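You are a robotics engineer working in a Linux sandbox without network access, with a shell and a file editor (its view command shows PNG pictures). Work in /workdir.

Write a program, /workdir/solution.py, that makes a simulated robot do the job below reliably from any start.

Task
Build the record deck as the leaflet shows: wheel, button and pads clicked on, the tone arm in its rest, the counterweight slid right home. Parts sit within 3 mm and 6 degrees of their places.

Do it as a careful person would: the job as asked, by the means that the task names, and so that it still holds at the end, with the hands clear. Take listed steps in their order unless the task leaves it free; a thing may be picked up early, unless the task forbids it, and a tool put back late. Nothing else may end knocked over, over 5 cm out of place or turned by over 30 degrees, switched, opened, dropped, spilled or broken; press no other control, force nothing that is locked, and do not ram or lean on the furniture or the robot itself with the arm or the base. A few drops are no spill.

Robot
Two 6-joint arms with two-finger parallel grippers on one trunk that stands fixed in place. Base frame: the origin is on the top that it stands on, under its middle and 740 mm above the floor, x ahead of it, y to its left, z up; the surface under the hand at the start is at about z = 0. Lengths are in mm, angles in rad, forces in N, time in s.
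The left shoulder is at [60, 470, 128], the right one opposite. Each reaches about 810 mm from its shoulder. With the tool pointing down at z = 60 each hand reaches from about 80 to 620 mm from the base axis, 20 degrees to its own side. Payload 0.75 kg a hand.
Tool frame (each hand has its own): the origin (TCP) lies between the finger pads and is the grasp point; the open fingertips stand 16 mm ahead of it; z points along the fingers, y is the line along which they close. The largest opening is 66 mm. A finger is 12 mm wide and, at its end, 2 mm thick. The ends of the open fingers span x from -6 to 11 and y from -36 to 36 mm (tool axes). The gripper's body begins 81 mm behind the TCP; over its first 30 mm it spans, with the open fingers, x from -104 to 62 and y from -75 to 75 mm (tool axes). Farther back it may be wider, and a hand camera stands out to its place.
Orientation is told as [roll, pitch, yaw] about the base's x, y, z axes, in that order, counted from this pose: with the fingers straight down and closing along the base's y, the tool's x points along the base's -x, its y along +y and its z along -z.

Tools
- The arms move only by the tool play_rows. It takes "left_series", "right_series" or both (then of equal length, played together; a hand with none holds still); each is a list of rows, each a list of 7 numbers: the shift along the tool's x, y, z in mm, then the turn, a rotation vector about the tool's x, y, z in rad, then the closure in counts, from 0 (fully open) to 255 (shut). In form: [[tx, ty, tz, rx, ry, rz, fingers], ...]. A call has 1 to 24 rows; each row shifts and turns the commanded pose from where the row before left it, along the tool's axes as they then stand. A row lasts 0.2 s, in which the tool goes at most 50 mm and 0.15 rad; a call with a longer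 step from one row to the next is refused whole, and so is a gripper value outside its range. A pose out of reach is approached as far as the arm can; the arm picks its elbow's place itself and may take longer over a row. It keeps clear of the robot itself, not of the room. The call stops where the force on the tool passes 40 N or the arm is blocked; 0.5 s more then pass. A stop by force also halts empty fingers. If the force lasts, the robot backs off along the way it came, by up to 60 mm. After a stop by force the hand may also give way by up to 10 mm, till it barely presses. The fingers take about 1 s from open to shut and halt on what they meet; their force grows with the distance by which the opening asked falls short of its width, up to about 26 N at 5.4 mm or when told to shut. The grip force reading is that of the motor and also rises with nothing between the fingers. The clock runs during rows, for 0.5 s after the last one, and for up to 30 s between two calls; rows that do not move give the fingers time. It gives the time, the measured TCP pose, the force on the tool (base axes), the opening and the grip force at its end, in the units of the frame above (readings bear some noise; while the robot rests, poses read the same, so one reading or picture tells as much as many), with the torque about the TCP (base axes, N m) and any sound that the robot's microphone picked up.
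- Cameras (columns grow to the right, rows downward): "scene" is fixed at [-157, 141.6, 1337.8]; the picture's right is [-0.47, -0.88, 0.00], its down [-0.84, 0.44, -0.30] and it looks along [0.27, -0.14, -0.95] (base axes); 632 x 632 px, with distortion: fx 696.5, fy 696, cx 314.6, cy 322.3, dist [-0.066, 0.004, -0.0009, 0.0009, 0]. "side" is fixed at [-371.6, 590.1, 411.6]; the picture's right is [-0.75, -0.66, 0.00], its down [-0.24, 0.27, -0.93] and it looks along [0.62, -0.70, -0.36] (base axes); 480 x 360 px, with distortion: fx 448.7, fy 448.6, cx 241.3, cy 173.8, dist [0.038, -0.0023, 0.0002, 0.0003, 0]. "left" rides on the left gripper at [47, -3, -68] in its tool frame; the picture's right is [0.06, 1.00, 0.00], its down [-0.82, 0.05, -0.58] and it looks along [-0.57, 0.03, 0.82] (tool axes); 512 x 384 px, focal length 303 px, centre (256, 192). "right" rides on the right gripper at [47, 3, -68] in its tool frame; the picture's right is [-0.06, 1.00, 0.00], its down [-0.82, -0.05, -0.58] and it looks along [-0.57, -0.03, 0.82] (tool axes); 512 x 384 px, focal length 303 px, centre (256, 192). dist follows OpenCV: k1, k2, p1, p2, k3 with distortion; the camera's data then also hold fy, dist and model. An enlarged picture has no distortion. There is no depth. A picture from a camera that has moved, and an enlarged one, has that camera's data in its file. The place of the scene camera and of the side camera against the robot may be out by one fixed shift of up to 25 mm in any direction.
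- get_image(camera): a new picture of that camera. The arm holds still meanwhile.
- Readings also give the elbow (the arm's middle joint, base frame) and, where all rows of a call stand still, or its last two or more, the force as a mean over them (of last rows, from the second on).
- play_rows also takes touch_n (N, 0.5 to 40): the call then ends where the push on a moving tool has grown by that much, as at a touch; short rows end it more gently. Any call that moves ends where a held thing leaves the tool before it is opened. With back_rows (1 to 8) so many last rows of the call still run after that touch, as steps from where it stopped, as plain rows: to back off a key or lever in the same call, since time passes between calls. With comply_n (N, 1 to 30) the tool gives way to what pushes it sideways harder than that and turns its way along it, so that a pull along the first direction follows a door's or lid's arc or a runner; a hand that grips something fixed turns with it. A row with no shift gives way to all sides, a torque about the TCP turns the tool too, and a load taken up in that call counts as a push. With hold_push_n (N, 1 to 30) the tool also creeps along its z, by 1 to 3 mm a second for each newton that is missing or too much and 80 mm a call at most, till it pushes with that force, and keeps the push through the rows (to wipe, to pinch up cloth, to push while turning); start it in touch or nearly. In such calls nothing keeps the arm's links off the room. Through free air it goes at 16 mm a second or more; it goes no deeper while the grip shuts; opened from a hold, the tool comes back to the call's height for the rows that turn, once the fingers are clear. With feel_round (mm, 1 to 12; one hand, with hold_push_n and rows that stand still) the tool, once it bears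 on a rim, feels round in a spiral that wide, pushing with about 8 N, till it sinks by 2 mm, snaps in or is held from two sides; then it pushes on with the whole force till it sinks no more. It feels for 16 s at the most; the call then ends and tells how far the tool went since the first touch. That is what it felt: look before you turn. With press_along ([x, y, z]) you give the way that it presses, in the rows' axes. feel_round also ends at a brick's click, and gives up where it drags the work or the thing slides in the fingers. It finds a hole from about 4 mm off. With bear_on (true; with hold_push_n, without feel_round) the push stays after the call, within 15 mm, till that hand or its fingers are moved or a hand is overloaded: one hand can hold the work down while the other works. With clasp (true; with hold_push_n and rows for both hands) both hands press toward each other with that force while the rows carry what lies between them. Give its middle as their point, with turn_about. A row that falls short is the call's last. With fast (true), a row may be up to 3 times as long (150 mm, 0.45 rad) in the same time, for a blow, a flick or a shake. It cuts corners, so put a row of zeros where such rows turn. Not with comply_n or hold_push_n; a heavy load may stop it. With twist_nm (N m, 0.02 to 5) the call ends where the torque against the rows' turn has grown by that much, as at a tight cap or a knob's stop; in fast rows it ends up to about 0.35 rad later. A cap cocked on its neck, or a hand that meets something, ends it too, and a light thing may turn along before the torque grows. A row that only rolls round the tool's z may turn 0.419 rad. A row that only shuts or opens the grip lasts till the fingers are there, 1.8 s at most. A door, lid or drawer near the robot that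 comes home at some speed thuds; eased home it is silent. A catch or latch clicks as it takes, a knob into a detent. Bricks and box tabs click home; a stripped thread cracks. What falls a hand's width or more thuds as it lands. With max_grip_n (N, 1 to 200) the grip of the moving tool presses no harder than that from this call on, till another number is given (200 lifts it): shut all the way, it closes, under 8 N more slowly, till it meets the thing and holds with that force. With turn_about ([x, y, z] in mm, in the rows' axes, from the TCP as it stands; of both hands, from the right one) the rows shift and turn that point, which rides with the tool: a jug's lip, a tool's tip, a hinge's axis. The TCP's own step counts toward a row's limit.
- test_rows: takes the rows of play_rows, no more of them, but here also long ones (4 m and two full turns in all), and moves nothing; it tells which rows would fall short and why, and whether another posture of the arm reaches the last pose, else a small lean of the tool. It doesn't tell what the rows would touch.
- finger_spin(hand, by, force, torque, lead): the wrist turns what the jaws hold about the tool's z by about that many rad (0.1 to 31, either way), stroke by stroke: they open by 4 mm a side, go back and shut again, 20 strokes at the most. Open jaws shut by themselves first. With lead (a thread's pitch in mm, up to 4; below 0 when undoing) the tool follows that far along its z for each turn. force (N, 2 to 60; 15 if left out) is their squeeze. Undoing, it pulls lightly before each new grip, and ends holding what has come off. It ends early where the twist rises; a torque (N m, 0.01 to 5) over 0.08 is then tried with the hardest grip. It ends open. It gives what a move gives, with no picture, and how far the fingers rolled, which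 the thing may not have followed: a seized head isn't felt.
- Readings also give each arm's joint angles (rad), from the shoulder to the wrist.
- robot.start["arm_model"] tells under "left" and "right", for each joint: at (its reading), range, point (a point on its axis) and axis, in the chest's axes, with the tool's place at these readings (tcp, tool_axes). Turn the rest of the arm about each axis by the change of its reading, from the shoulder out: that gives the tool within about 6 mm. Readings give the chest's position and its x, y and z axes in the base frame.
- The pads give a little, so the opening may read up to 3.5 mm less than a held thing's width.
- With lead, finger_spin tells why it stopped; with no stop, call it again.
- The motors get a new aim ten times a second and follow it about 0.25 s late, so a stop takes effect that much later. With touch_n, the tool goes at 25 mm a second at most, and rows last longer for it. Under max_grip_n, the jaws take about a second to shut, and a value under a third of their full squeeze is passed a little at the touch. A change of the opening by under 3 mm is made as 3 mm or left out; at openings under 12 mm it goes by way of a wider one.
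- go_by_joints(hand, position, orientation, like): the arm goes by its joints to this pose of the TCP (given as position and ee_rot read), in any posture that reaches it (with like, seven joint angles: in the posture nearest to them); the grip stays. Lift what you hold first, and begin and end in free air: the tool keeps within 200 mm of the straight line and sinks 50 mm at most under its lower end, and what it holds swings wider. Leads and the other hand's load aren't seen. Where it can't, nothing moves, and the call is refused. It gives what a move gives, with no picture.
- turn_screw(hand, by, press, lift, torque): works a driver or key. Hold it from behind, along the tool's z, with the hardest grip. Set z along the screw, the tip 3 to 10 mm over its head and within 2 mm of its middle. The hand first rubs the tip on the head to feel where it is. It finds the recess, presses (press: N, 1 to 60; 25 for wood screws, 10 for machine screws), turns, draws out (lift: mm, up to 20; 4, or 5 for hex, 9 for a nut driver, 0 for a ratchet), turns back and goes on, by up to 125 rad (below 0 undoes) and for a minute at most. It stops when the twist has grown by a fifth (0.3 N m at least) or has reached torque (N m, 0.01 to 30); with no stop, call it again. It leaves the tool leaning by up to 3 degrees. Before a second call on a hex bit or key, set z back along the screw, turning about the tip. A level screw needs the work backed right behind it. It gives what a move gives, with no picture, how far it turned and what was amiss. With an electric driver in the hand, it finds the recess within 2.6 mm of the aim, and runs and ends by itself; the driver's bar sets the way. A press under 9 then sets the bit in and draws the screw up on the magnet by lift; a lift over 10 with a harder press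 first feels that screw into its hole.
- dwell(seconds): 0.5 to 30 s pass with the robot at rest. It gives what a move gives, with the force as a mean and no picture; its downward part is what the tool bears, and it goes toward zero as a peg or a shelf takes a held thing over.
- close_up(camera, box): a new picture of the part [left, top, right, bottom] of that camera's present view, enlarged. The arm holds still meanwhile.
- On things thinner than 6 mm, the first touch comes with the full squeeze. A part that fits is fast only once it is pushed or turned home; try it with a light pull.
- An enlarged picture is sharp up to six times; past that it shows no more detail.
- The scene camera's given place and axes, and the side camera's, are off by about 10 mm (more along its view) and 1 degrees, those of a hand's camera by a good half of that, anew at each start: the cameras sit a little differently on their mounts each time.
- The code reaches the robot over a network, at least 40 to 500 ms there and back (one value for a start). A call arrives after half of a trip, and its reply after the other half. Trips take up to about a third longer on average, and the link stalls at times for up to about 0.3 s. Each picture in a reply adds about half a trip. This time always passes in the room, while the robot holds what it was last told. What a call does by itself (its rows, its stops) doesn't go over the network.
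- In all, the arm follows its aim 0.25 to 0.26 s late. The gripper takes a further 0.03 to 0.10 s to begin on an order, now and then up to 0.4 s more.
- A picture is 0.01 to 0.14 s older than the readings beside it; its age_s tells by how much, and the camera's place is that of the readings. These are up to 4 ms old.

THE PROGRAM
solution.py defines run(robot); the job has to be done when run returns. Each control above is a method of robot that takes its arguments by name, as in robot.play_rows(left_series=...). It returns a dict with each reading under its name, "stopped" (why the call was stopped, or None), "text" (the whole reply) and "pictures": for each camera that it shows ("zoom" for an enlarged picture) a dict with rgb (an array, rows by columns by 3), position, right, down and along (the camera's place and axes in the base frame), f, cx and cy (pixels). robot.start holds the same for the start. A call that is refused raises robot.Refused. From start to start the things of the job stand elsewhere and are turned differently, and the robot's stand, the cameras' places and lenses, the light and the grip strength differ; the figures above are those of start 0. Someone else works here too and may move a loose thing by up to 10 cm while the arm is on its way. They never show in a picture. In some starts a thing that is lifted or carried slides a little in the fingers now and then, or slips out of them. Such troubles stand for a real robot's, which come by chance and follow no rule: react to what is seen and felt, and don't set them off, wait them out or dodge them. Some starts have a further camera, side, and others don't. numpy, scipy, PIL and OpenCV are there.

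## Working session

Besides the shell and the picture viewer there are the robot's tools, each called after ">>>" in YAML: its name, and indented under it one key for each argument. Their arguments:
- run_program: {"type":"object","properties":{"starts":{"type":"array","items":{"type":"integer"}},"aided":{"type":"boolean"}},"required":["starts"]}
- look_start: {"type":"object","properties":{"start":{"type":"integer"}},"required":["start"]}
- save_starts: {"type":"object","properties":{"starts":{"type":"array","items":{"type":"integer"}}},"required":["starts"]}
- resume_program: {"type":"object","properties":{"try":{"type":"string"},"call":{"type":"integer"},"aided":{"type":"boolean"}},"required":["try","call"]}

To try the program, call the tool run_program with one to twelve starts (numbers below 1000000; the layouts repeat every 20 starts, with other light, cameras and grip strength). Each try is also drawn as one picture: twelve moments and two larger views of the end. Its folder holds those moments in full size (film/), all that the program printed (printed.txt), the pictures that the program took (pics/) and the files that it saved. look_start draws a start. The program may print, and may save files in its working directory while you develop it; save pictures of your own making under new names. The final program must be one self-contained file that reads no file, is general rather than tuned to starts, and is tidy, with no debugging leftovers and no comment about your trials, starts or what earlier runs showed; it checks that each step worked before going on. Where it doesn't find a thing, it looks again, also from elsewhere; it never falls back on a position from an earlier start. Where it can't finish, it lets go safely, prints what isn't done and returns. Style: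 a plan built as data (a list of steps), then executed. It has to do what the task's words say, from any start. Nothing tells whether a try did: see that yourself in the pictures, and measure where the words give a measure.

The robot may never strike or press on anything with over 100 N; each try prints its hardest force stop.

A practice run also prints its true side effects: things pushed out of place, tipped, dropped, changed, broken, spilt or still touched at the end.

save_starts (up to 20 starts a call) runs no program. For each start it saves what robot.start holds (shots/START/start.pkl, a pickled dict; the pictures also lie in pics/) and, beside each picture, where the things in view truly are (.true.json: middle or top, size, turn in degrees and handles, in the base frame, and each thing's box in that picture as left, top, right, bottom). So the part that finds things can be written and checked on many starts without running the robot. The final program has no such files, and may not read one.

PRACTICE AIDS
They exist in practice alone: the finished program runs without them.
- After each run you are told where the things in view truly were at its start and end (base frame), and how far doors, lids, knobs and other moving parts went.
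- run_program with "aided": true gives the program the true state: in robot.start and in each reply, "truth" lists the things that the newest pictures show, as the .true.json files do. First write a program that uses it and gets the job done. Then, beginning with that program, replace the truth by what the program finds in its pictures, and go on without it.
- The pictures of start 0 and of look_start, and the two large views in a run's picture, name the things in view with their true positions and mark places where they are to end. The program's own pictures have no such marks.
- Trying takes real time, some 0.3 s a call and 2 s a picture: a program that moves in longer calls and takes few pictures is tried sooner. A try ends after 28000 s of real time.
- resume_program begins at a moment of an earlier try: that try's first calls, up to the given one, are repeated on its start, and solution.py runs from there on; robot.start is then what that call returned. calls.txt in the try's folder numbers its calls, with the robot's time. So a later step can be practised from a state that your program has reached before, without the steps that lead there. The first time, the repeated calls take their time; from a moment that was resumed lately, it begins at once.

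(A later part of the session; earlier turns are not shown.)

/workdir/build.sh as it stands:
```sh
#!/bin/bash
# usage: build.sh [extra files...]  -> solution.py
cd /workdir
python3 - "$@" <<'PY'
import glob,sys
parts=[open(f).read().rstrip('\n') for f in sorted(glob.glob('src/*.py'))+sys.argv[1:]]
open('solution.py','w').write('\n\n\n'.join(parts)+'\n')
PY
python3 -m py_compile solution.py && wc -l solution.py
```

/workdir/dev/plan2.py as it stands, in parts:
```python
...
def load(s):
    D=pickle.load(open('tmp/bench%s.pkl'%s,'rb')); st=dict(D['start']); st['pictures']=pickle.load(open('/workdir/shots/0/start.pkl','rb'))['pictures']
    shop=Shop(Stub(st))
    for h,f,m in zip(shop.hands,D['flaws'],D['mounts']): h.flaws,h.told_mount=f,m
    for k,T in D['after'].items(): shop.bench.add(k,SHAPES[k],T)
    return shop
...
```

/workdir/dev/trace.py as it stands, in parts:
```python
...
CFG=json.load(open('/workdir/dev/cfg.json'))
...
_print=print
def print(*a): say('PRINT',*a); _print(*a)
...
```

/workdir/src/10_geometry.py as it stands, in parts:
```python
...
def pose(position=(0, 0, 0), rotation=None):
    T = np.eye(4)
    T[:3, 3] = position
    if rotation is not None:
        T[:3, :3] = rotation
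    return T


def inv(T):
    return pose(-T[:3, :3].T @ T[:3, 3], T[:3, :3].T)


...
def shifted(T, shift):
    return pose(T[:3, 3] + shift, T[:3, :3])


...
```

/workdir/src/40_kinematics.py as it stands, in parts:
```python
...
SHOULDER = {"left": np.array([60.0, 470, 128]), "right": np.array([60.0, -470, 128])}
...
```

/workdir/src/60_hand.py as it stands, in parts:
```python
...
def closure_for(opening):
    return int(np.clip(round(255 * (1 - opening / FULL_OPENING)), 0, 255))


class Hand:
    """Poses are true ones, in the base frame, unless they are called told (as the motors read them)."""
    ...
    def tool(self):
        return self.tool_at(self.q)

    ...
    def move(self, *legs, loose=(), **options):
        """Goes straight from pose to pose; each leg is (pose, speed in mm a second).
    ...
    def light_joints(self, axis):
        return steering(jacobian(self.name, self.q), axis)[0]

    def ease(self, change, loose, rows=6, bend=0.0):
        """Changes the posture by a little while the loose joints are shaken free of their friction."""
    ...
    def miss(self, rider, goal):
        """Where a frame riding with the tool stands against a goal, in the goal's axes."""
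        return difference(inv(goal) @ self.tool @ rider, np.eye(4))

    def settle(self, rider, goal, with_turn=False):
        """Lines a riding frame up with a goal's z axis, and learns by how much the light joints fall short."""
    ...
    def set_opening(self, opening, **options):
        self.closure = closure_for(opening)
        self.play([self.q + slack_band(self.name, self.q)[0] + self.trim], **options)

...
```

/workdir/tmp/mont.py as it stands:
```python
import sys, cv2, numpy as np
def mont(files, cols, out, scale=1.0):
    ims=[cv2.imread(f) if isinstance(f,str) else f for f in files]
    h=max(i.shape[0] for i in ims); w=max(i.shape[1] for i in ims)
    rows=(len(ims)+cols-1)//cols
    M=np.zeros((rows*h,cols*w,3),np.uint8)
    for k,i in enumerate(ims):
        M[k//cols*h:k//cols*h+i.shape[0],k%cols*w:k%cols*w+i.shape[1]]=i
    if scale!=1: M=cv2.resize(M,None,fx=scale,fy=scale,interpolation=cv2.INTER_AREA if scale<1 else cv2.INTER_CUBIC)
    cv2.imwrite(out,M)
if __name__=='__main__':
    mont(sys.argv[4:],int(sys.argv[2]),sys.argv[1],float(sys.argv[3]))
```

```bash
cd /workdir/runs/046_start203 && ls | head; ls pics | wc -l; grep -n -i "stop\|force" calls.txt | cut -c1-200 | head; sed -n 1,3p calls.txt | cut -c1-300
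```

```text
calls.txt
film
film.png
pics
printed.txt
solution.py
1528
1 2.5 s go_by_joints
2 4.7 s go_by_joints
3 4.8 s close_up
```

View /workdir/runs/046_start203/film.png

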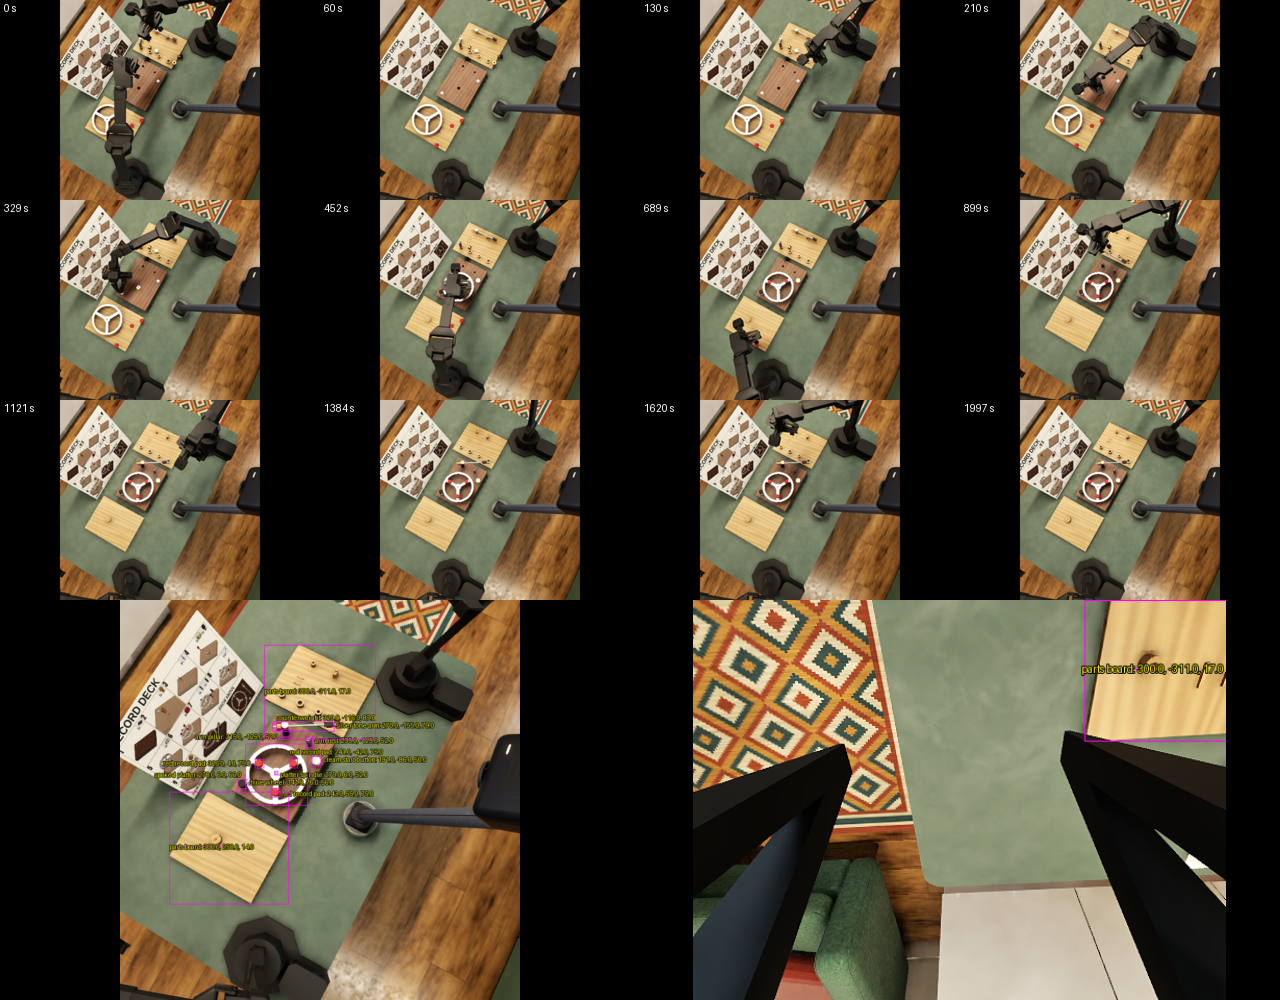

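```bash
cd /workdir/runs/046_start203 && awk '$2>880 && $2<1075' calls.txt | awk '{printf "%s:%s:%s ", $1,$2,substr($4,1,2)}' | fold -w 220; echo; ls pics | grep png | awk -F_ '{print $1}' | tr '\n' ' ' | cut -c1-100; ls pics | grep png | sed -n '130,200p' | tr '\n' ' '
```

```text
510:880.4:pl 511:880.5:cl 512:883.1:pl 513:884.8:go 514:886.0:pl 515:886.1:cl 516:888.8:pl 517:890.2:pl 518:892.0:pl 519:893.6:pl 520:893.8:cl 521:897.3:pl 522:898.7:go 523:898.9:ge 524:899.0:cl 525:900.3:go 526:901.7:pl
 527:901.8:cl 528:905.4:pl 529:907.4:pl 530:909.5:pl 531:911.5:pl 532:914.1:pl 533:914.2:cl 534:917.9:pl 535:919.9:pl 536:921.9:pl 537:923.9:pl 538:926.0:pl 539:928.0:pl 540:929.3:pl 541:931.3:pl 542:931.4:cl 543:938.4:p
l 544:939.9:pl 545:941.4:go 546:943.2:pl 547:943.3:cl 548:946.1:pl 549:946.9:pl 550:948.7:pl 551:950.4:pl 552:950.5:cl 553:952.8:pl 554:954.3:go 555:954.4:ge 556:954.6:cl 557:955.9:go 558:957.5:pl 559:957.5:cl 560:960.1:
pl 561:962.1:pl 562:964.1:pl 563:966.2:pl 564:968.2:pl 565:970.2:pl 566:972.9:pl 567:973.0:cl 568:975.7:pl 569:977.7:pl 570:979.7:pl 571:981.7:pl 572:983.7:pl 573:985.8:pl 574:987.8:pl 575:989.1:pl 576:991.3:pl 577:991.4
:cl 578:991.5:ge 579:993.4:pl 580:995.2:go 581:997.2:pl 582:999.2:pl 583:1001.3:pl 584:1002.7:pl 585:1004.0:pl 586:1006.0:pl 587:1006.8:pl 588:1007.6:go 589:1008.5:go 590:1009.4:pl 591:1011.6:pl 592:1013.0:pl 593:1014.5:
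go 594:1014.5:cl 595:1014.7:ge 596:1016.3:pl 597:1017.3:go 598:1017.4:cl 599:1017.6:ge 600:1019.1:go 601:1020.0:go 602:1021.2:pl 603:1022.1:pl 604:1023.8:go 605:1024.0:cl 606:1024.1:cl 607:1024.3:cl 608:1024.4:cl 609:102
6.0:go 610:1026.1:cl 611:1026.2:cl 612:1026.4:cl 613:1026.6:cl 614:1029.5:pl 615:1030.5:pl 616:1032.1:go 617:1032.2:cl 618:1032.3:cl 619:1032.5:cl 620:1032.6:cl 621:1034.5:go 622:1034.6:cl 623:1034.8:cl 624:1034.9:cl 625
:1035.1:cl 626:1036.4:pl 627:1037.3:pl 628:1040.0:go 629:1042.7:go 630:1042.8:cl 631:1042.9:cl 632:1043.1:cl 633:1043.5:cl 634:1046.3:go 635:1048.7:go 636:1048.8:cl 637:1049.0:cl 638:1049.2:cl 639:1049.3:cl 640:1051.1:go
 641:1051.2:cl 642:1051.4:cl 643:1051.6:cl 644:1051.7:cl 645:1057.5:pl 646:1058.5:pl 647:1061.0:go 648:1063.5:go 649:1063.6:cl 650:1063.8:cl 651:1063.9:cl 652:1064.1:cl 653:1066.9:go 654:1068.9:go 655:1069.0:cl 656:1069.
1:cl 657:1069.3:cl 658:1069.4:cl 659:1071.4:go 660:1071.5:cl 661:1071.7:cl 662:1071.8:cl 663:1072.0:cl 664:1074.0:go 665:1074.1:cl 666:1074.3:cl 667:1074.4:cl 668:1074.6:cl 
000 000 000 000 003 006 008 010 013 015 017 021 023 026 028 030 033 040 041 042 043 045 046 047 048 
1117_zoom.png 1118_zoom.png 1119_zoom.png 1120_zoom.png 1122_zoom.png 1123_zoom.png 1124_zoom.png 1125_zoom.png 1129_zoom.png 1130_zoom.png 1131_zoom.png 1132_zoom.png 1134_zoom.png 1135_zoom.png 1136_zoom.png 1137_zoom.png 113_zoom.png 1143_zoom.png 1144_zoom.png 1145_zoom.png 1146_zoom.png 1148_zoom.png 1149_zoom.png 1150_zoom.png 1151_zoom.png 1153_zoom.png 1154_zoom.png 1155_zoom.png 1156_zoom.png 1158_zoom.png 1159_zoom.png 1160_zoom.png 1161_zoom.png 1164_zoom.png 1165_zoom.png 1166_zoom.png 1167_zoom.png 1169_zoom.png 1170_zoom.png 1171_zoom.png 1172_zoom.png 1177_zoom.png 1178_zoom.png 1179_zoom.png 1180_zoom.png 1182_zoom.png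 1183_zoom.png 1184_zoom.png 1185_zoom.png 1188_zoom.png 1189_zoom.png 1190_zoom.png 1191_zoom.png 1193_zoom.png 1194_zoom.png 1195_zoom.png 1196_zoom.png 1198_zoom.png 1199_zoom.png 1200_zoom.png 1201_zoom.png 1203_zoom.png 1204_zoom.png 1205_zoom.png 1206_zoom.png 1213_zoom.png 1214_zoom.png 1215_zoom.png 1216_zoom.png 1218_zoom.png 1219_zoom.png 
```

```bash
cd /workdir/runs/046_start203/pics && python3 - <<'EOF'
import glob,cv2,numpy as np
ims=[]
for n in (542,555,556,559,567,577,578,594,595):
    f=glob.glob('%03d_*.png'%n)[0]; im=cv2.resize(cv2.imread(f),(512,384)); cv2.putText(im,f,(4,16),0,.6,(0,255,255),2); ims.append(im)
cv2.imwrite('/workdir/tmp/m.png',np.vstack([np.hstack(ims[i:i+3]) for i in(0,3,6)]))
EOF
```

```text
Traceback (most recent call last):
  File "<stdin>", line 4, in <module>
IndexError: list index out of range
```

View /workdir/tmp/m.png

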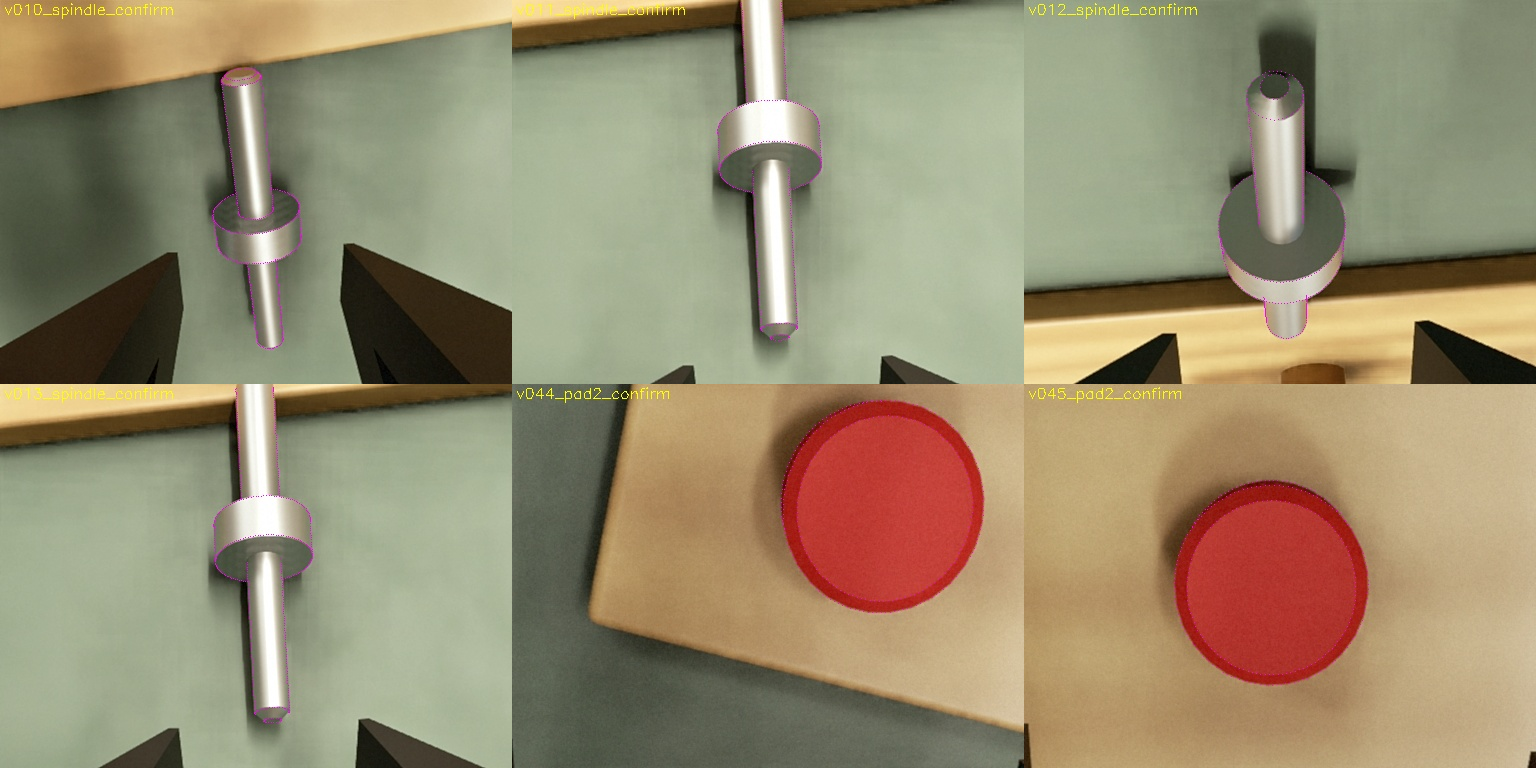

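```bash
cd /workdir/runs/046_start203/pics && ls | grep png | sort -n | awk -F_ '$1>535 && $1<606' | tr '\n' ' '; python3 - <<'EOF'
import glob,cv2,numpy as np
fs=sorted((f for f in glob.glob('*.png') if 541<=int(f.split('_')[0])<=603),key=lambda f:int(f.split('_')[0]))
ims=[]
for f in [fs[0]]+fs[3:11]:
    im=cv2.resize(cv2.imread(f),(512,384)); cv2.putText(im,f,(4,16),0,.6,(0,255,255),2); ims.append(im)
cv2.imwrite('/workdir/tmp/m2.png',np.vstack([np.hstack(ims[i:i+3]) for i in(0,3,6)]))
EOF
```

```text
538_zoom.png 542_right.png 543_zoom.png 545_zoom.png 552_zoom.png 559_zoom.png 563_zoom.png 568_zoom.png 572_right.png 573_zoom.png 576_zoom.png 582_zoom.png 591_zoom.png 596_zoom.png 602_zoom.png 605_right.png 
```

View /workdir/tmp/m2.png

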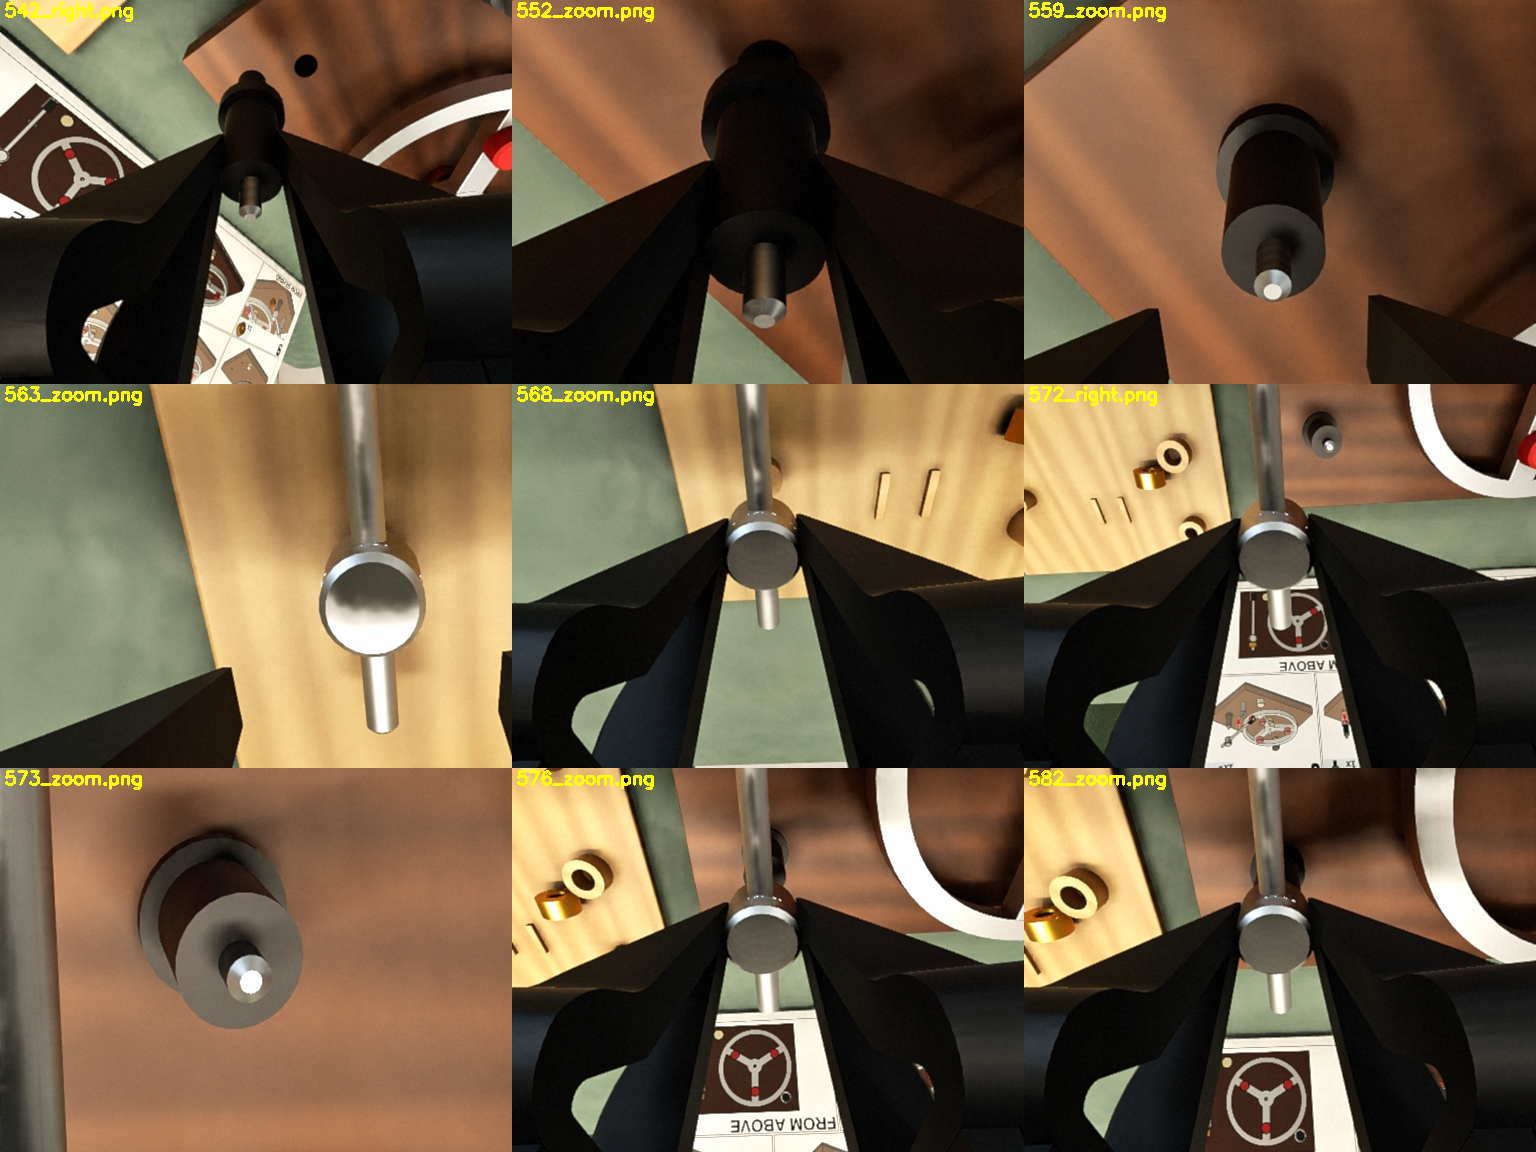

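```bash
cd /workdir/runs/046_start203/pics && python3 - <<'EOF'
import glob,cv2,numpy as np
fs=sorted((f for f in glob.glob('*.png') if 590<=int(f.split('_')[0])<=655),key=lambda f:int(f.split('_')[0])); print(fs)
ims=[]
for f in [fs[0]]+fs[4:12]:
    im=cv2.resize(cv2.imread(f),(512,384)); cv2.putText(im,f,(4,16),0,.6,(0,255,255),2); ims.append(im)
cv2.imwrite('/workdir/tmp/m2.png',np.vstack([np.hstack(ims[i:i+3]) for i in(0,3,6)]))
EOF
```

```text
['591_zoom.png', '596_zoom.png', '602_zoom.png', '605_right.png', '606_zoom.png', '609_zoom.png', '617_zoom.png', '627_zoom.png', '628_right.png', '645_zoom.png', '646_right.png', '649_zoom.png', '650_right.png']
```

View /workdir/tmp/m2.png

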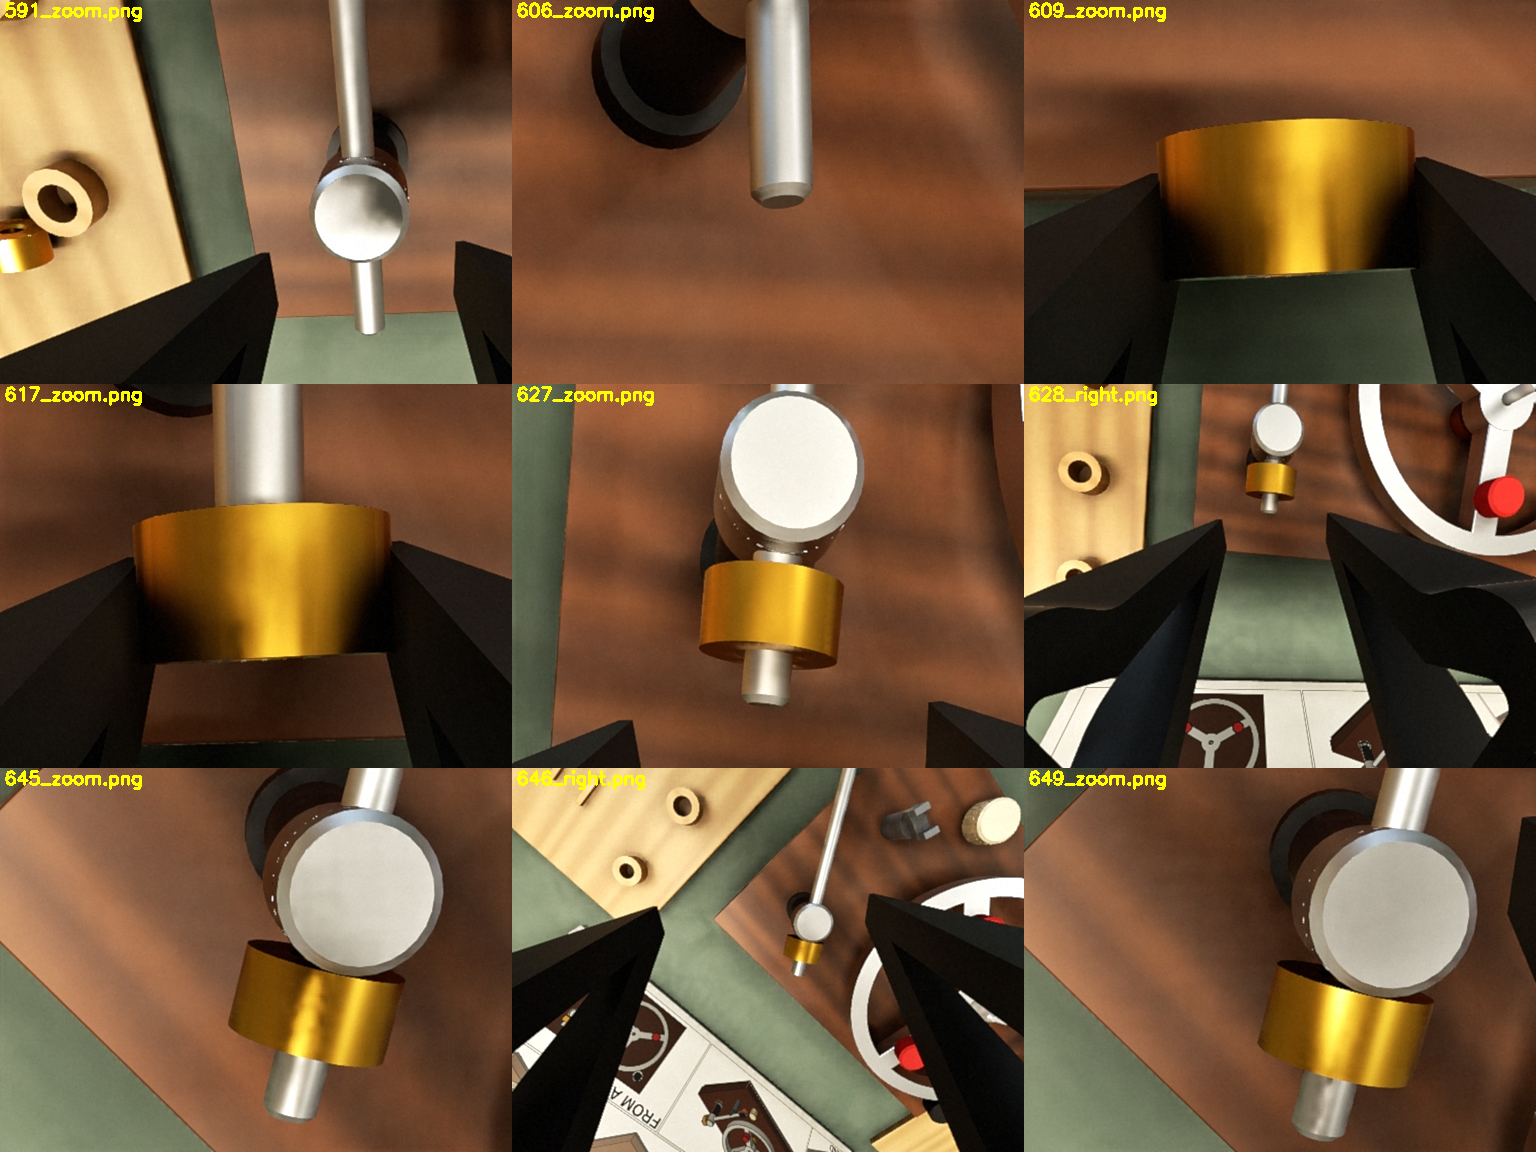

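```bash
cd /workdir && cat > solution.py <<'EOF'
import numpy as np, cv2
def run(robot):
    s=robot.start
    print([l for l in s['text'].split('\n') if not l.startswith(('left','chest'))])
    r=robot.get_image(camera='right'); cv2.imwrite('a.png',r['pictures']['right']['rgb'][:,:,::-1])
    r=robot.close_up(camera='right',box=[128,60,384,252]); cv2.imwrite('b.png',r['pictures']['zoom']['rgb'][:,:,::-1])
    r=robot.dwell(seconds=0.5); print(r['right_ft_force'],r['right_wrist_torque'],r['right_gripper_width'],r['right_grip_force'])
EOF
```

```text
(no output)
```

>>> resume_program:
  try: "046_start203"
  call: 584

```text
start 203: the program ran to its end; ended at 1004 s after 3 calls; force stops 0; side effects: none; picture: runs/047_start203/film.png
truly, at the start (base frame, mm): brass bearing middle [161.0, -234.0, 24.0], turned -69.0 degrees; platter spindle middle [417.0, -277.0, 45.0], turned -101.0 degrees; spoked platter middle [340.0, 250.0, 31.0], turned -90.0 degrees; arm pillar middle [321.0, -177.0, 36.0], turned -49.0 degrees; arm rest middle [395.0, -235.0, 44.0], turned -90.0 degrees; silver tone arm middle [306.0, -375.0, 30.0], turned -90.0 degrees; counterweight middle [345.0, -258.0, 19.0], turned 86.0 degrees; drive wheel middle [151.0, -297.0, 14.0], turned -169.0 degrees; cream start button middle [297.0, -258.0, 17.0], turned -128.0 degrees; red record pad middle [221.0, 353.0, 14.0], turned -105.0 degrees; red record pad middle [200.0, 215.0, 14.0], turned -141.0 degrees; red record pad middle [164.0, 162.0, 14.0], turned -161.0 degrees; record deck plinth middle [270.0, -30.0, 26.0], turned -90.0 degrees; leaflet middle [560.0, -30.0, 133.0], turned -90.0 degrees; parts board middle [300.0, -310.0, 17.0], turned -90.0 degrees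; parts board middle [300.0, 250.0, 14.0], turned -90.0 degrees
truly, at the end (base frame, mm): brass bearing middle [270.0, 5.0, 32.0], turned -62.0 degrees; platter spindle middle [270.0, 6.0, 52.0], turned 2.0 degrees; spoked platter middle [270.0, 6.0, 66.0], turned -92.0 degrees; arm pillar middle [315.0, -125.0, 52.0], turned -82.0 degrees; arm rest middle [235.0, -125.0, 52.0], turned -87.0 degrees; silver tone arm middle [262.0, -125.0, 84.0], turned -90.0 degrees; counterweight middle [336.0, -125.0, 84.0], turned 90.0 degrees; drive wheel middle [341.0, 76.0, 56.0], turned -96.0 degrees; cream start button middle [191.0, -86.0, 50.0], turned -52.0 degrees; red record pad middle [243.0, 55.0, 75.0], turned -175.0 degrees; red record pad middle [241.0, -42.0, 75.0], turned -26.0 degrees; red record pad middle [326.0, 4.0, 75.0], turned 11.0 degrees; record deck plinth middle [270.0, -30.0, 26.0], turned -90.0 degrees; parts board middle [300.0, -311.0, 17.0], turned -90.0 degrees; leaflet middle [562.0, -30.0, 133.0], turned -90.0 degrees; parts board middle [300.0, 250.0, 14.0], turned -90.0 degrees
['clock: 1002.7', 'right_position: [320.5, -120.7, 105.2]', 'right_ee_rot: [0.019, -0.025, 1.564]', 'right_ft_force: [-1.0, -0.7, -1.6]', 'right_wrist_torque: [0.12, -0.08, 0.02]', 'right_gripper_width: 48.8', 'right_grip_force: 0.0', 'right_joint angles: [0.916, 0.311, 0.0, 1.566, 0.031, 1.258, -0.658]', 'right_elbow: [149.9, -352.1, 395.0]', "right joints allow a turn about the tool's z of: [3.665, -2.269]"]
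[-1.6, -1.2, -1.0] [0.11, -0.06, -0.03] 48.8 0.1
```

>>> resume_program:
  try: "046_start203"
  call: 585

```text
start 203: the program ran to its end; ended at 1005 s after 3 calls; force stops 0; side effects: deck arm is still touched; deck weight is still touched; picture: runs/048_start203/film.png
truly, at the start (base frame, mm): brass bearing middle [161.0, -234.0, 24.0], turned -69.0 degrees; platter spindle middle [417.0, -277.0, 45.0], turned -101.0 degrees; spoked platter middle [340.0, 250.0, 31.0], turned -90.0 degrees; arm pillar middle [321.0, -177.0, 36.0], turned -49.0 degrees; arm rest middle [395.0, -235.0, 44.0], turned -90.0 degrees; silver tone arm middle [306.0, -375.0, 30.0], turned -90.0 degrees; counterweight middle [345.0, -258.0, 19.0], turned 86.0 degrees; drive wheel middle [151.0, -297.0, 14.0], turned -169.0 degrees; cream start button middle [297.0, -258.0, 17.0], turned -128.0 degrees; red record pad middle [221.0, 353.0, 14.0], turned -105.0 degrees; red record pad middle [200.0, 215.0, 14.0], turned -141.0 degrees; red record pad middle [164.0, 162.0, 14.0], turned -161.0 degrees; record deck plinth middle [270.0, -30.0, 26.0], turned -90.0 degrees; leaflet middle [560.0, -30.0, 133.0], turned -90.0 degrees; parts board middle [300.0, -310.0, 17.0], turned -90.0 degrees; parts board middle [300.0, 250.0, 14.0], turned -90.0 degrees
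truly, at the end (base frame, mm): brass bearing middle [270.0, 5.0, 32.0], turned -62.0 degrees; platter spindle middle [270.0, 6.0, 52.0], turned 2.0 degrees; spoked platter middle [270.0, 6.0, 66.0], turned -92.0 degrees; arm pillar middle [315.0, -125.0, 52.0], turned -82.0 degrees; arm rest middle [235.0, -125.0, 52.0], turned -85.0 degrees; silver tone arm middle [262.0, -124.0, 86.0], turned -92.0 degrees; counterweight middle [333.0, -127.0, 84.0], turned 92.0 degrees; drive wheel middle [341.0, 76.0, 56.0], turned -96.0 degrees; cream start button middle [191.0, -86.0, 50.0], turned -52.0 degrees; red record pad middle [243.0, 55.0, 75.0], turned -175.0 degrees; red record pad middle [241.0, -42.0, 75.0], turned -26.0 degrees; red record pad middle [326.0, 4.0, 75.0], turned 11.0 degrees; record deck plinth middle [270.0, -30.0, 26.0], turned -90.0 degrees; parts board middle [300.0, -311.0, 17.0], turned -90.0 degrees; leaflet middle [562.0, -30.0, 133.0], turned -90.0 degrees; parts board middle [300.0, 250.0, 14.0], turned -90.0 degrees
['clock: 1004.0', 'right_position: [320.3, -120.4, 105.4]', 'right_ee_rot: [0.021, -0.026, 1.565]', 'right_ft_force: [0.6, 1.7, -0.9]', 'right_wrist_torque: [-0.12, 0.0, 0.04]', 'right_gripper_width: 33.1', 'right_grip_force: 32.1', 'right_joint angles: [0.916, 0.311, 0.0, 1.566, 0.035, 1.258, -0.66]', 'right_elbow: [149.9, -352.1, 395.0]', "right joints allow a turn about the tool's z of: [3.665, -2.269]"]
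[0.9, 1.0, -0.5] [-0.08, -0.01, 0.01] 33.1 31.6
```

>>> resume_program:
  try: "046_start203"
  call: 586

```text
start 203: the program ran to its end; ended at 1008 s after 3 calls; force stops 0; side effects: deck arm is still touched; deck weight is still touched; picture: runs/049_start203/film.png
truly, at the start (base frame, mm): brass bearing middle [161.0, -234.0, 24.0], turned -69.0 degrees; platter spindle middle [417.0, -277.0, 45.0], turned -101.0 degrees; spoked platter middle [340.0, 250.0, 31.0], turned -90.0 degrees; arm pillar middle [321.0, -177.0, 36.0], turned -49.0 degrees; arm rest middle [395.0, -235.0, 44.0], turned -90.0 degrees; silver tone arm middle [306.0, -375.0, 30.0], turned -90.0 degrees; counterweight middle [345.0, -258.0, 19.0], turned 86.0 degrees; drive wheel middle [151.0, -297.0, 14.0], turned -169.0 degrees; cream start button middle [297.0, -258.0, 17.0], turned -128.0 degrees; red record pad middle [221.0, 353.0, 14.0], turned -105.0 degrees; red record pad middle [200.0, 215.0, 14.0], turned -141.0 degrees; red record pad middle [164.0, 162.0, 14.0], turned -161.0 degrees; record deck plinth middle [270.0, -30.0, 26.0], turned -90.0 degrees; leaflet middle [560.0, -30.0, 133.0], turned -90.0 degrees; parts board middle [300.0, -310.0, 17.0], turned -90.0 degrees; parts board middle [300.0, 250.0, 14.0], turned -90.0 degrees
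truly, at the end (base frame, mm): brass bearing middle [270.0, 5.0, 32.0], turned -62.0 degrees; platter spindle middle [270.0, 6.0, 52.0], turned 2.0 degrees; spoked platter middle [270.0, 6.0, 66.0], turned -92.0 degrees; arm pillar middle [315.0, -125.0, 52.0], turned -82.0 degrees; arm rest middle [235.0, -125.0, 52.0], turned -85.0 degrees; silver tone arm middle [262.0, -124.0, 85.0], turned -92.0 degrees; counterweight middle [333.0, -127.0, 84.0], turned 91.0 degrees; drive wheel middle [341.0, 76.0, 56.0], turned -96.0 degrees; cream start button middle [191.0, -86.0, 50.0], turned -52.0 degrees; red record pad middle [243.0, 55.0, 75.0], turned -175.0 degrees; red record pad middle [241.0, -42.0, 75.0], turned -26.0 degrees; red record pad middle [326.0, 4.0, 75.0], turned 11.0 degrees; record deck plinth middle [270.0, -30.0, 26.0], turned -90.0 degrees; parts board middle [300.0, -311.0, 17.0], turned -90.0 degrees; leaflet middle [562.0, -30.0, 133.0], turned -90.0 degrees; parts board middle [300.0, 250.0, 14.0], turned -90.0 degrees
['clock: 1006.0', 'right_position: [320.4, -120.4, 105.3]', 'right_ee_rot: [0.021, -0.026, 1.565]', 'right_ft_force: [0.4, 1.4, -1.0]', 'right_wrist_torque: [-0.1, -0.01, 0.04]', 'right_gripper_width: 33.1', 'right_grip_force: 32.1', 'right_joint angles: [0.916, 0.311, 0.0, 1.566, 0.035, 1.257, -0.661]', 'right_elbow: [149.9, -352.1, 395.0]', "right joints allow a turn about the tool's z of: [3.665, -2.269]"]
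[0.8, 0.8, -0.7] [-0.06, -0.02, 0.01] 33.1 31.6
```

>>> resume_program:
  try: "046_start203"
  call: 587

```text
start 203: the program ran to its end; ended at 1008 s after 3 calls; force stops 1, the hardest at 42 N; side effects: deck arm is still touched; picture: runs/050_start203/film.png
truly, at the start (base frame, mm): brass bearing middle [161.0, -234.0, 24.0], turned -69.0 degrees; platter spindle middle [417.0, -277.0, 45.0], turned -101.0 degrees; spoked platter middle [340.0, 250.0, 31.0], turned -90.0 degrees; arm pillar middle [321.0, -177.0, 36.0], turned -49.0 degrees; arm rest middle [395.0, -235.0, 44.0], turned -90.0 degrees; silver tone arm middle [306.0, -375.0, 30.0], turned -90.0 degrees; counterweight middle [345.0, -258.0, 19.0], turned 86.0 degrees; drive wheel middle [151.0, -297.0, 14.0], turned -169.0 degrees; cream start button middle [297.0, -258.0, 17.0], turned -128.0 degrees; red record pad middle [221.0, 353.0, 14.0], turned -105.0 degrees; red record pad middle [200.0, 215.0, 14.0], turned -141.0 degrees; red record pad middle [164.0, 162.0, 14.0], turned -161.0 degrees; record deck plinth middle [270.0, -30.0, 26.0], turned -90.0 degrees; leaflet middle [560.0, -30.0, 133.0], turned -90.0 degrees; parts board middle [300.0, -310.0, 17.0], turned -90.0 degrees; parts board middle [300.0, 250.0, 14.0], turned -90.0 degrees
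truly, at the end (base frame, mm): brass bearing middle [270.0, 5.0, 32.0], turned -62.0 degrees; platter spindle middle [270.0, 6.0, 52.0], turned 2.0 degrees; spoked platter middle [270.0, 6.0, 66.0], turned -92.0 degrees; arm pillar middle [315.0, -125.0, 52.0], turned -74.0 degrees; arm rest middle [235.0, -125.0, 52.0], turned -102.0 degrees; silver tone arm middle [272.0, -157.0, 80.0], turned -54.0 degrees; counterweight middle [329.0, -116.0, 86.0], turned 124.0 degrees; drive wheel middle [341.0, 76.0, 56.0], turned -96.0 degrees; cream start button middle [191.0, -86.0, 50.0], turned -52.0 degrees; red record pad middle [243.0, 55.0, 75.0], turned -175.0 degrees; red record pad middle [241.0, -42.0, 75.0], turned -26.0 degrees; red record pad middle [326.0, 4.0, 75.0], turned 11.0 degrees; record deck plinth middle [270.0, -30.0, 26.0], turned -90.0 degrees; parts board middle [300.0, -311.0, 17.0], turned -90.0 degrees; leaflet middle [562.0, -30.0, 133.0], turned -90.0 degrees; parts board middle [300.0, 250.0, 14.0], turned -90.0 degrees
['clock: 1006.8', 'right_position: [320.1, -119.4, 108.8]', 'right_ee_rot: [0.015, -0.033, 1.565]', 'right_ft_force: [0.0, 0.7, 0.2]', 'right_wrist_torque: [-0.07, -0.01, 0.04]', 'right_gripper_width: 49.0', 'right_grip_force: 0.0', 'right_joint angles: [0.916, 0.304, 0.0, 1.564, 0.035, 1.257, -0.661]', 'right_elbow: [148.9, -354.1, 396.0]', "right joints allow a turn about the tool's z of: [3.665, -2.269]", 'stops so far: 1, the hardest at 42 N', 'stopped in row 1 (right hand): the force on the tool passed its limit at 42 N (the readings are from after the stop); the commanded pose is now the measured one']
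[-1.0, 0.0, 1.0] [-0.06, 0.01, -0.02] 36.1 0.4
```

```bash
cd /workdir && cp solution.py tmp/probe.py && cp tmp/final_v1.py solution.py && python3 tmp/mont.py tmp/m.png 3 1.0 runs/047_start203/b.png runs/049_start203/b.png runs/050_start203/b.png runs/047_start203/a.png runs/049_start203/a.png runs/050_start203/a.png; ls runs/049_start203/film
```

```text
00_1001s.png
01_1001s.png
02_1001s.png
03_1001s.png
04_1001s.png
05_1001s.png
06_1008s.png
07_1008s.png
08_1008s.png
09_1008s.png
10_1008s.png
11_1008s.png
```

View /workdir/tmp/m.png

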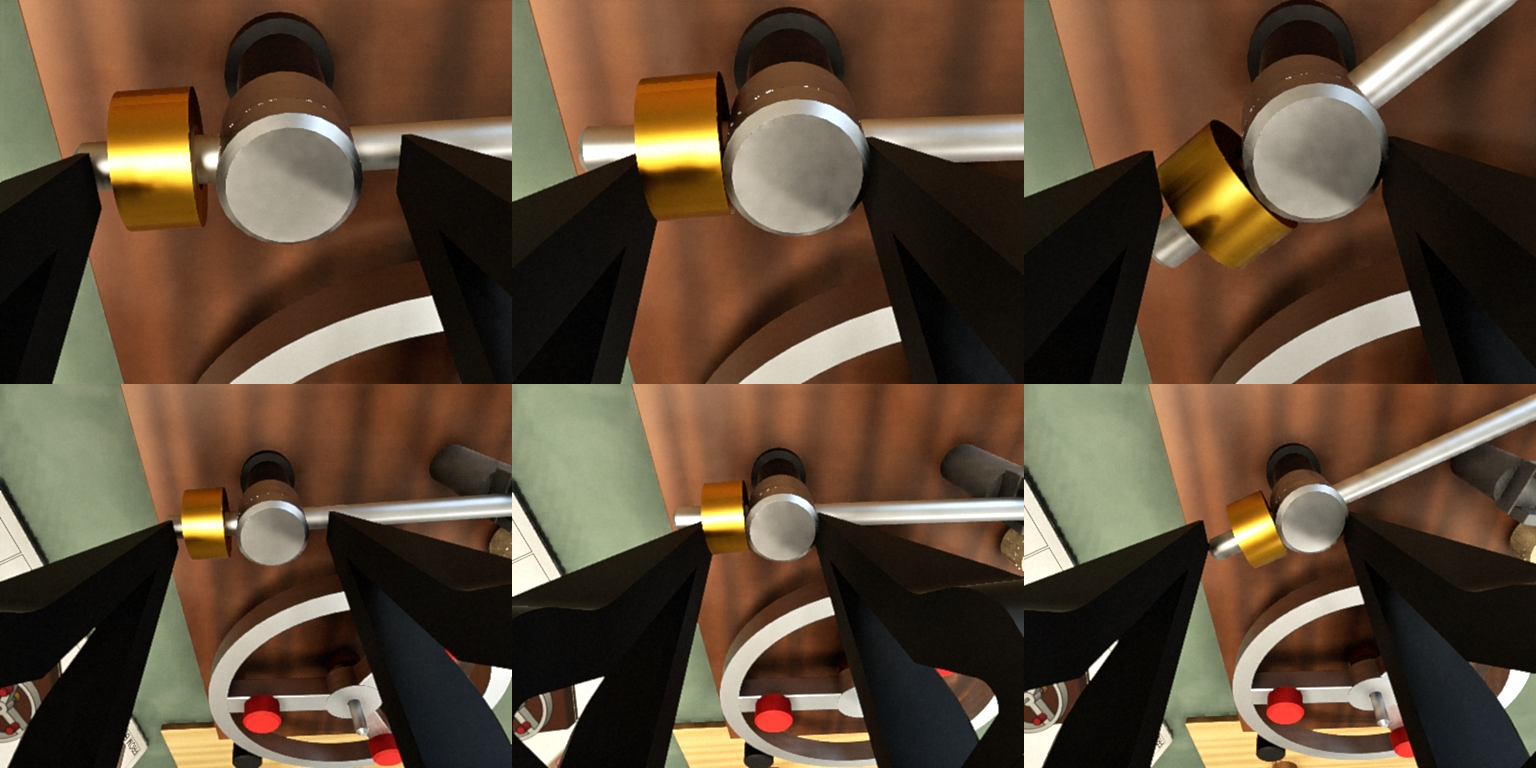

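```bash
cd /workdir && cat dev/exp_body.py | head -40; ls dev
```

```text
def experiment(robot):
    robot.start=dict(robot.start,pictures={n:robot.get_image(camera=n)["pictures"][n] for n in SHOULDER})
    rng=np.random.default_rng(1); shop=Shop(robot); h=shop.hands[1]; B=shop.bench; out=[]
    B.add('post',POST,np.eye(4)); B.add('any',Shape(block((-100,-700,0),(790,700,90))),np.eye(4))
    for k in shop.hands: B.add(k.name+' base',ARM_BASE,pose(SHOULDER[k.name]*(1,1,0)))
    for k in shop.hands: shop.park(k)
    rel=B.relief(); S=SHOULDER['right']*(1,1,0); n=0
    while n<70:
        az=rng.uniform(0,110)*DEG; out_=np.array([math.cos(az),math.sin(az),0]); d=rng.uniform(0,2*math.pi); lean=rng.uniform(0,55)*DEG
        R=turn(np.array([math.cos(d),math.sin(d),0])*lean)@turn(Z*rng.uniform(-math.pi,math.pi))@TOOL_DOWN
        if R[:,2]@out_>0.3: continue
        T=pose(S+out_*260+Z*rng.uniform(10,35),R); up=shifted(T,150*Z); q=h.posture(up)
        if q is None or h.posture(T,q) is None or h.posture(shifted(T,-100*out_),q) is None or apply(T,h.body())[:,2].min()<-8: continue
        try: shop.go(h,up); h.set_opening(rng.choice([30,42]))
        except Setback as e: say('skip',e); h.anchor(); continue
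        n+=1
        for j in range(6):
            A=T@pose(rotation=turn(Z*(0 if j==0 else rng.uniform(-1,1)))); A=shifted(A,Z*(0 if j<3 else rng.uniform(0,60))); way=turn(Z*rng.uniform(-.4,.4))@-out_
            P=[shifted(A,60*Z),A]+[shifted(A,way*9*k) for k in range(1,23)]; rows=[]; cur=h.aim
            for E in P: s=inv(cur)@E; rows.append([*s[:3,3].round(2).tolist(),*turn_of(s).round(5).tolist(),h.closure]); cur=E
            try: t=robot.r.test_rows(right_series=rows)['text']
            except robot.Refused as e: t='REFUSED '+str(e)
            out.append((P,h.q,h.opening,t))
        pickle.dump(out,open('body.pkl','wb'))
    for o in out[:4]: _print(o[3][:500])
aid.py
cal0.py
cal2.py
calib1.py
calib3.py
calib4.py
calib5.py
calls.py
cfg.json
data.py
exp1.py
exp10.py
exp11.py
exp2.py
exp3.py
exp4.py
exp5.py
exp6.py
exp7.py
exp8.py
exp9.py
exp_body.py
exp_common.py
finger1.py
finger2.py
flip1.py
fread.py
fric1.py
fric2.py
insp1.py
insp2.py
kfit.py
lib.py
mock.py
ov1.py
ov2.py
parts1.py
parts2.py
parts3.py
plan1.py
plan2.py
plinth0.py
plinth1.py
rst.py
srch1.py
srch2.py
strokes.py
sv.py
sv2.py
sv3.py
sv4.py
sv5.py
svl.py
t1.py
t2.py
tips.py
trace.py
world.py
zero.py
```

```bash
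cd /workdir && cat > dev/exp_pinch.py <<'EOF'
def experiment(robot):
    robot.start=dict(robot.start,pictures={n:robot.get_image(camera=n)["pictures"][n] for n in SHOULDER})
    h=Hand(robot,'right'); T0=h.tool; h.closure=closure_for(49); rng=np.random.default_rng(CFG.get('seed',0))
    def state():
        t=robot.get_image(camera='right')['truth']; t=t if isinstance(t,list) else t.get('things',t)
        g=lambda n:next((x for x in t if n in x['name']),None)
        a=g('tone arm'); return '%s/%s'%(a['middle'][2],[v for k,v in a.items() if 'turn' in k][0]) if a else '?'
    out=[]
    try:
        for dz in CFG['dz']:
            out.append('\ndz %.1f:'%dz)
            for dx in CFG['dx']:
                G=shifted(T0@pose((dx,0,0)),dz*Z); goal=pose(G[:3,3]); rider=inv(G)@goal
                h.move((shifted(G,6*Z),30)); h.settle(rider,goal); h.move((G,25)); m=h.miss(rider,goal)
                out.append('[x%.1f z%.1f'%((inv(T0)@h.tool)[0,3],h.tool[2,3]-T0[2,3]))
                h.set_opening(0); h.ease(np.zeros(6),h.light_joints(Z)); out.append('w%.1f '%h.opening+state())
                h.set_opening(49); out.append(state()+']')
    except Setback as e: out.append('STOP '+str(e)[:90])
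    _print(' '.join(out))
EOF
echo '{"dz":[3,2,1,0,-1],"dx":[0,3,-3,1.5,-1.5,0]}' > dev/cfg.json; python3 -c "
import json,glob
print(json.load(open(glob.glob('/workdir/shots/0/**/*right.true.json',recursive=True)[0])).__repr__()[:500])"; ./build.sh dev/trace.py dev/exp_pinch.py
```

```text
{'time_s': 0.0, 'things': [{'name': 'brass bearing', 'centre': [186.0, -220.0, 24.0], 'size': [24.0, 23.0, 31.0], 'yaw': -107.0, 'tilt': 0, 'foot_top_z': [8.0, 39.0]}, {'name': 'platter spindle', 'centre': [419.0, -274.0, 45.0], 'size': [20.0, 20.0, 73.0], 'yaw': -104.0, 'tilt': 0, 'foot_top_z': [8.0, 81.0], 'box': [394, 35, 442, 64]}, {'name': 'spoked platter', 'centre': [340.0, 250.0, 31.0], 'size': [176.0, 176.0, 21.0], 'yaw': -90.0, 'tilt': 0, 'foot_top_z': [20.0, 41.0]}, {'name': 'arm pilla
2622 solution.py
```

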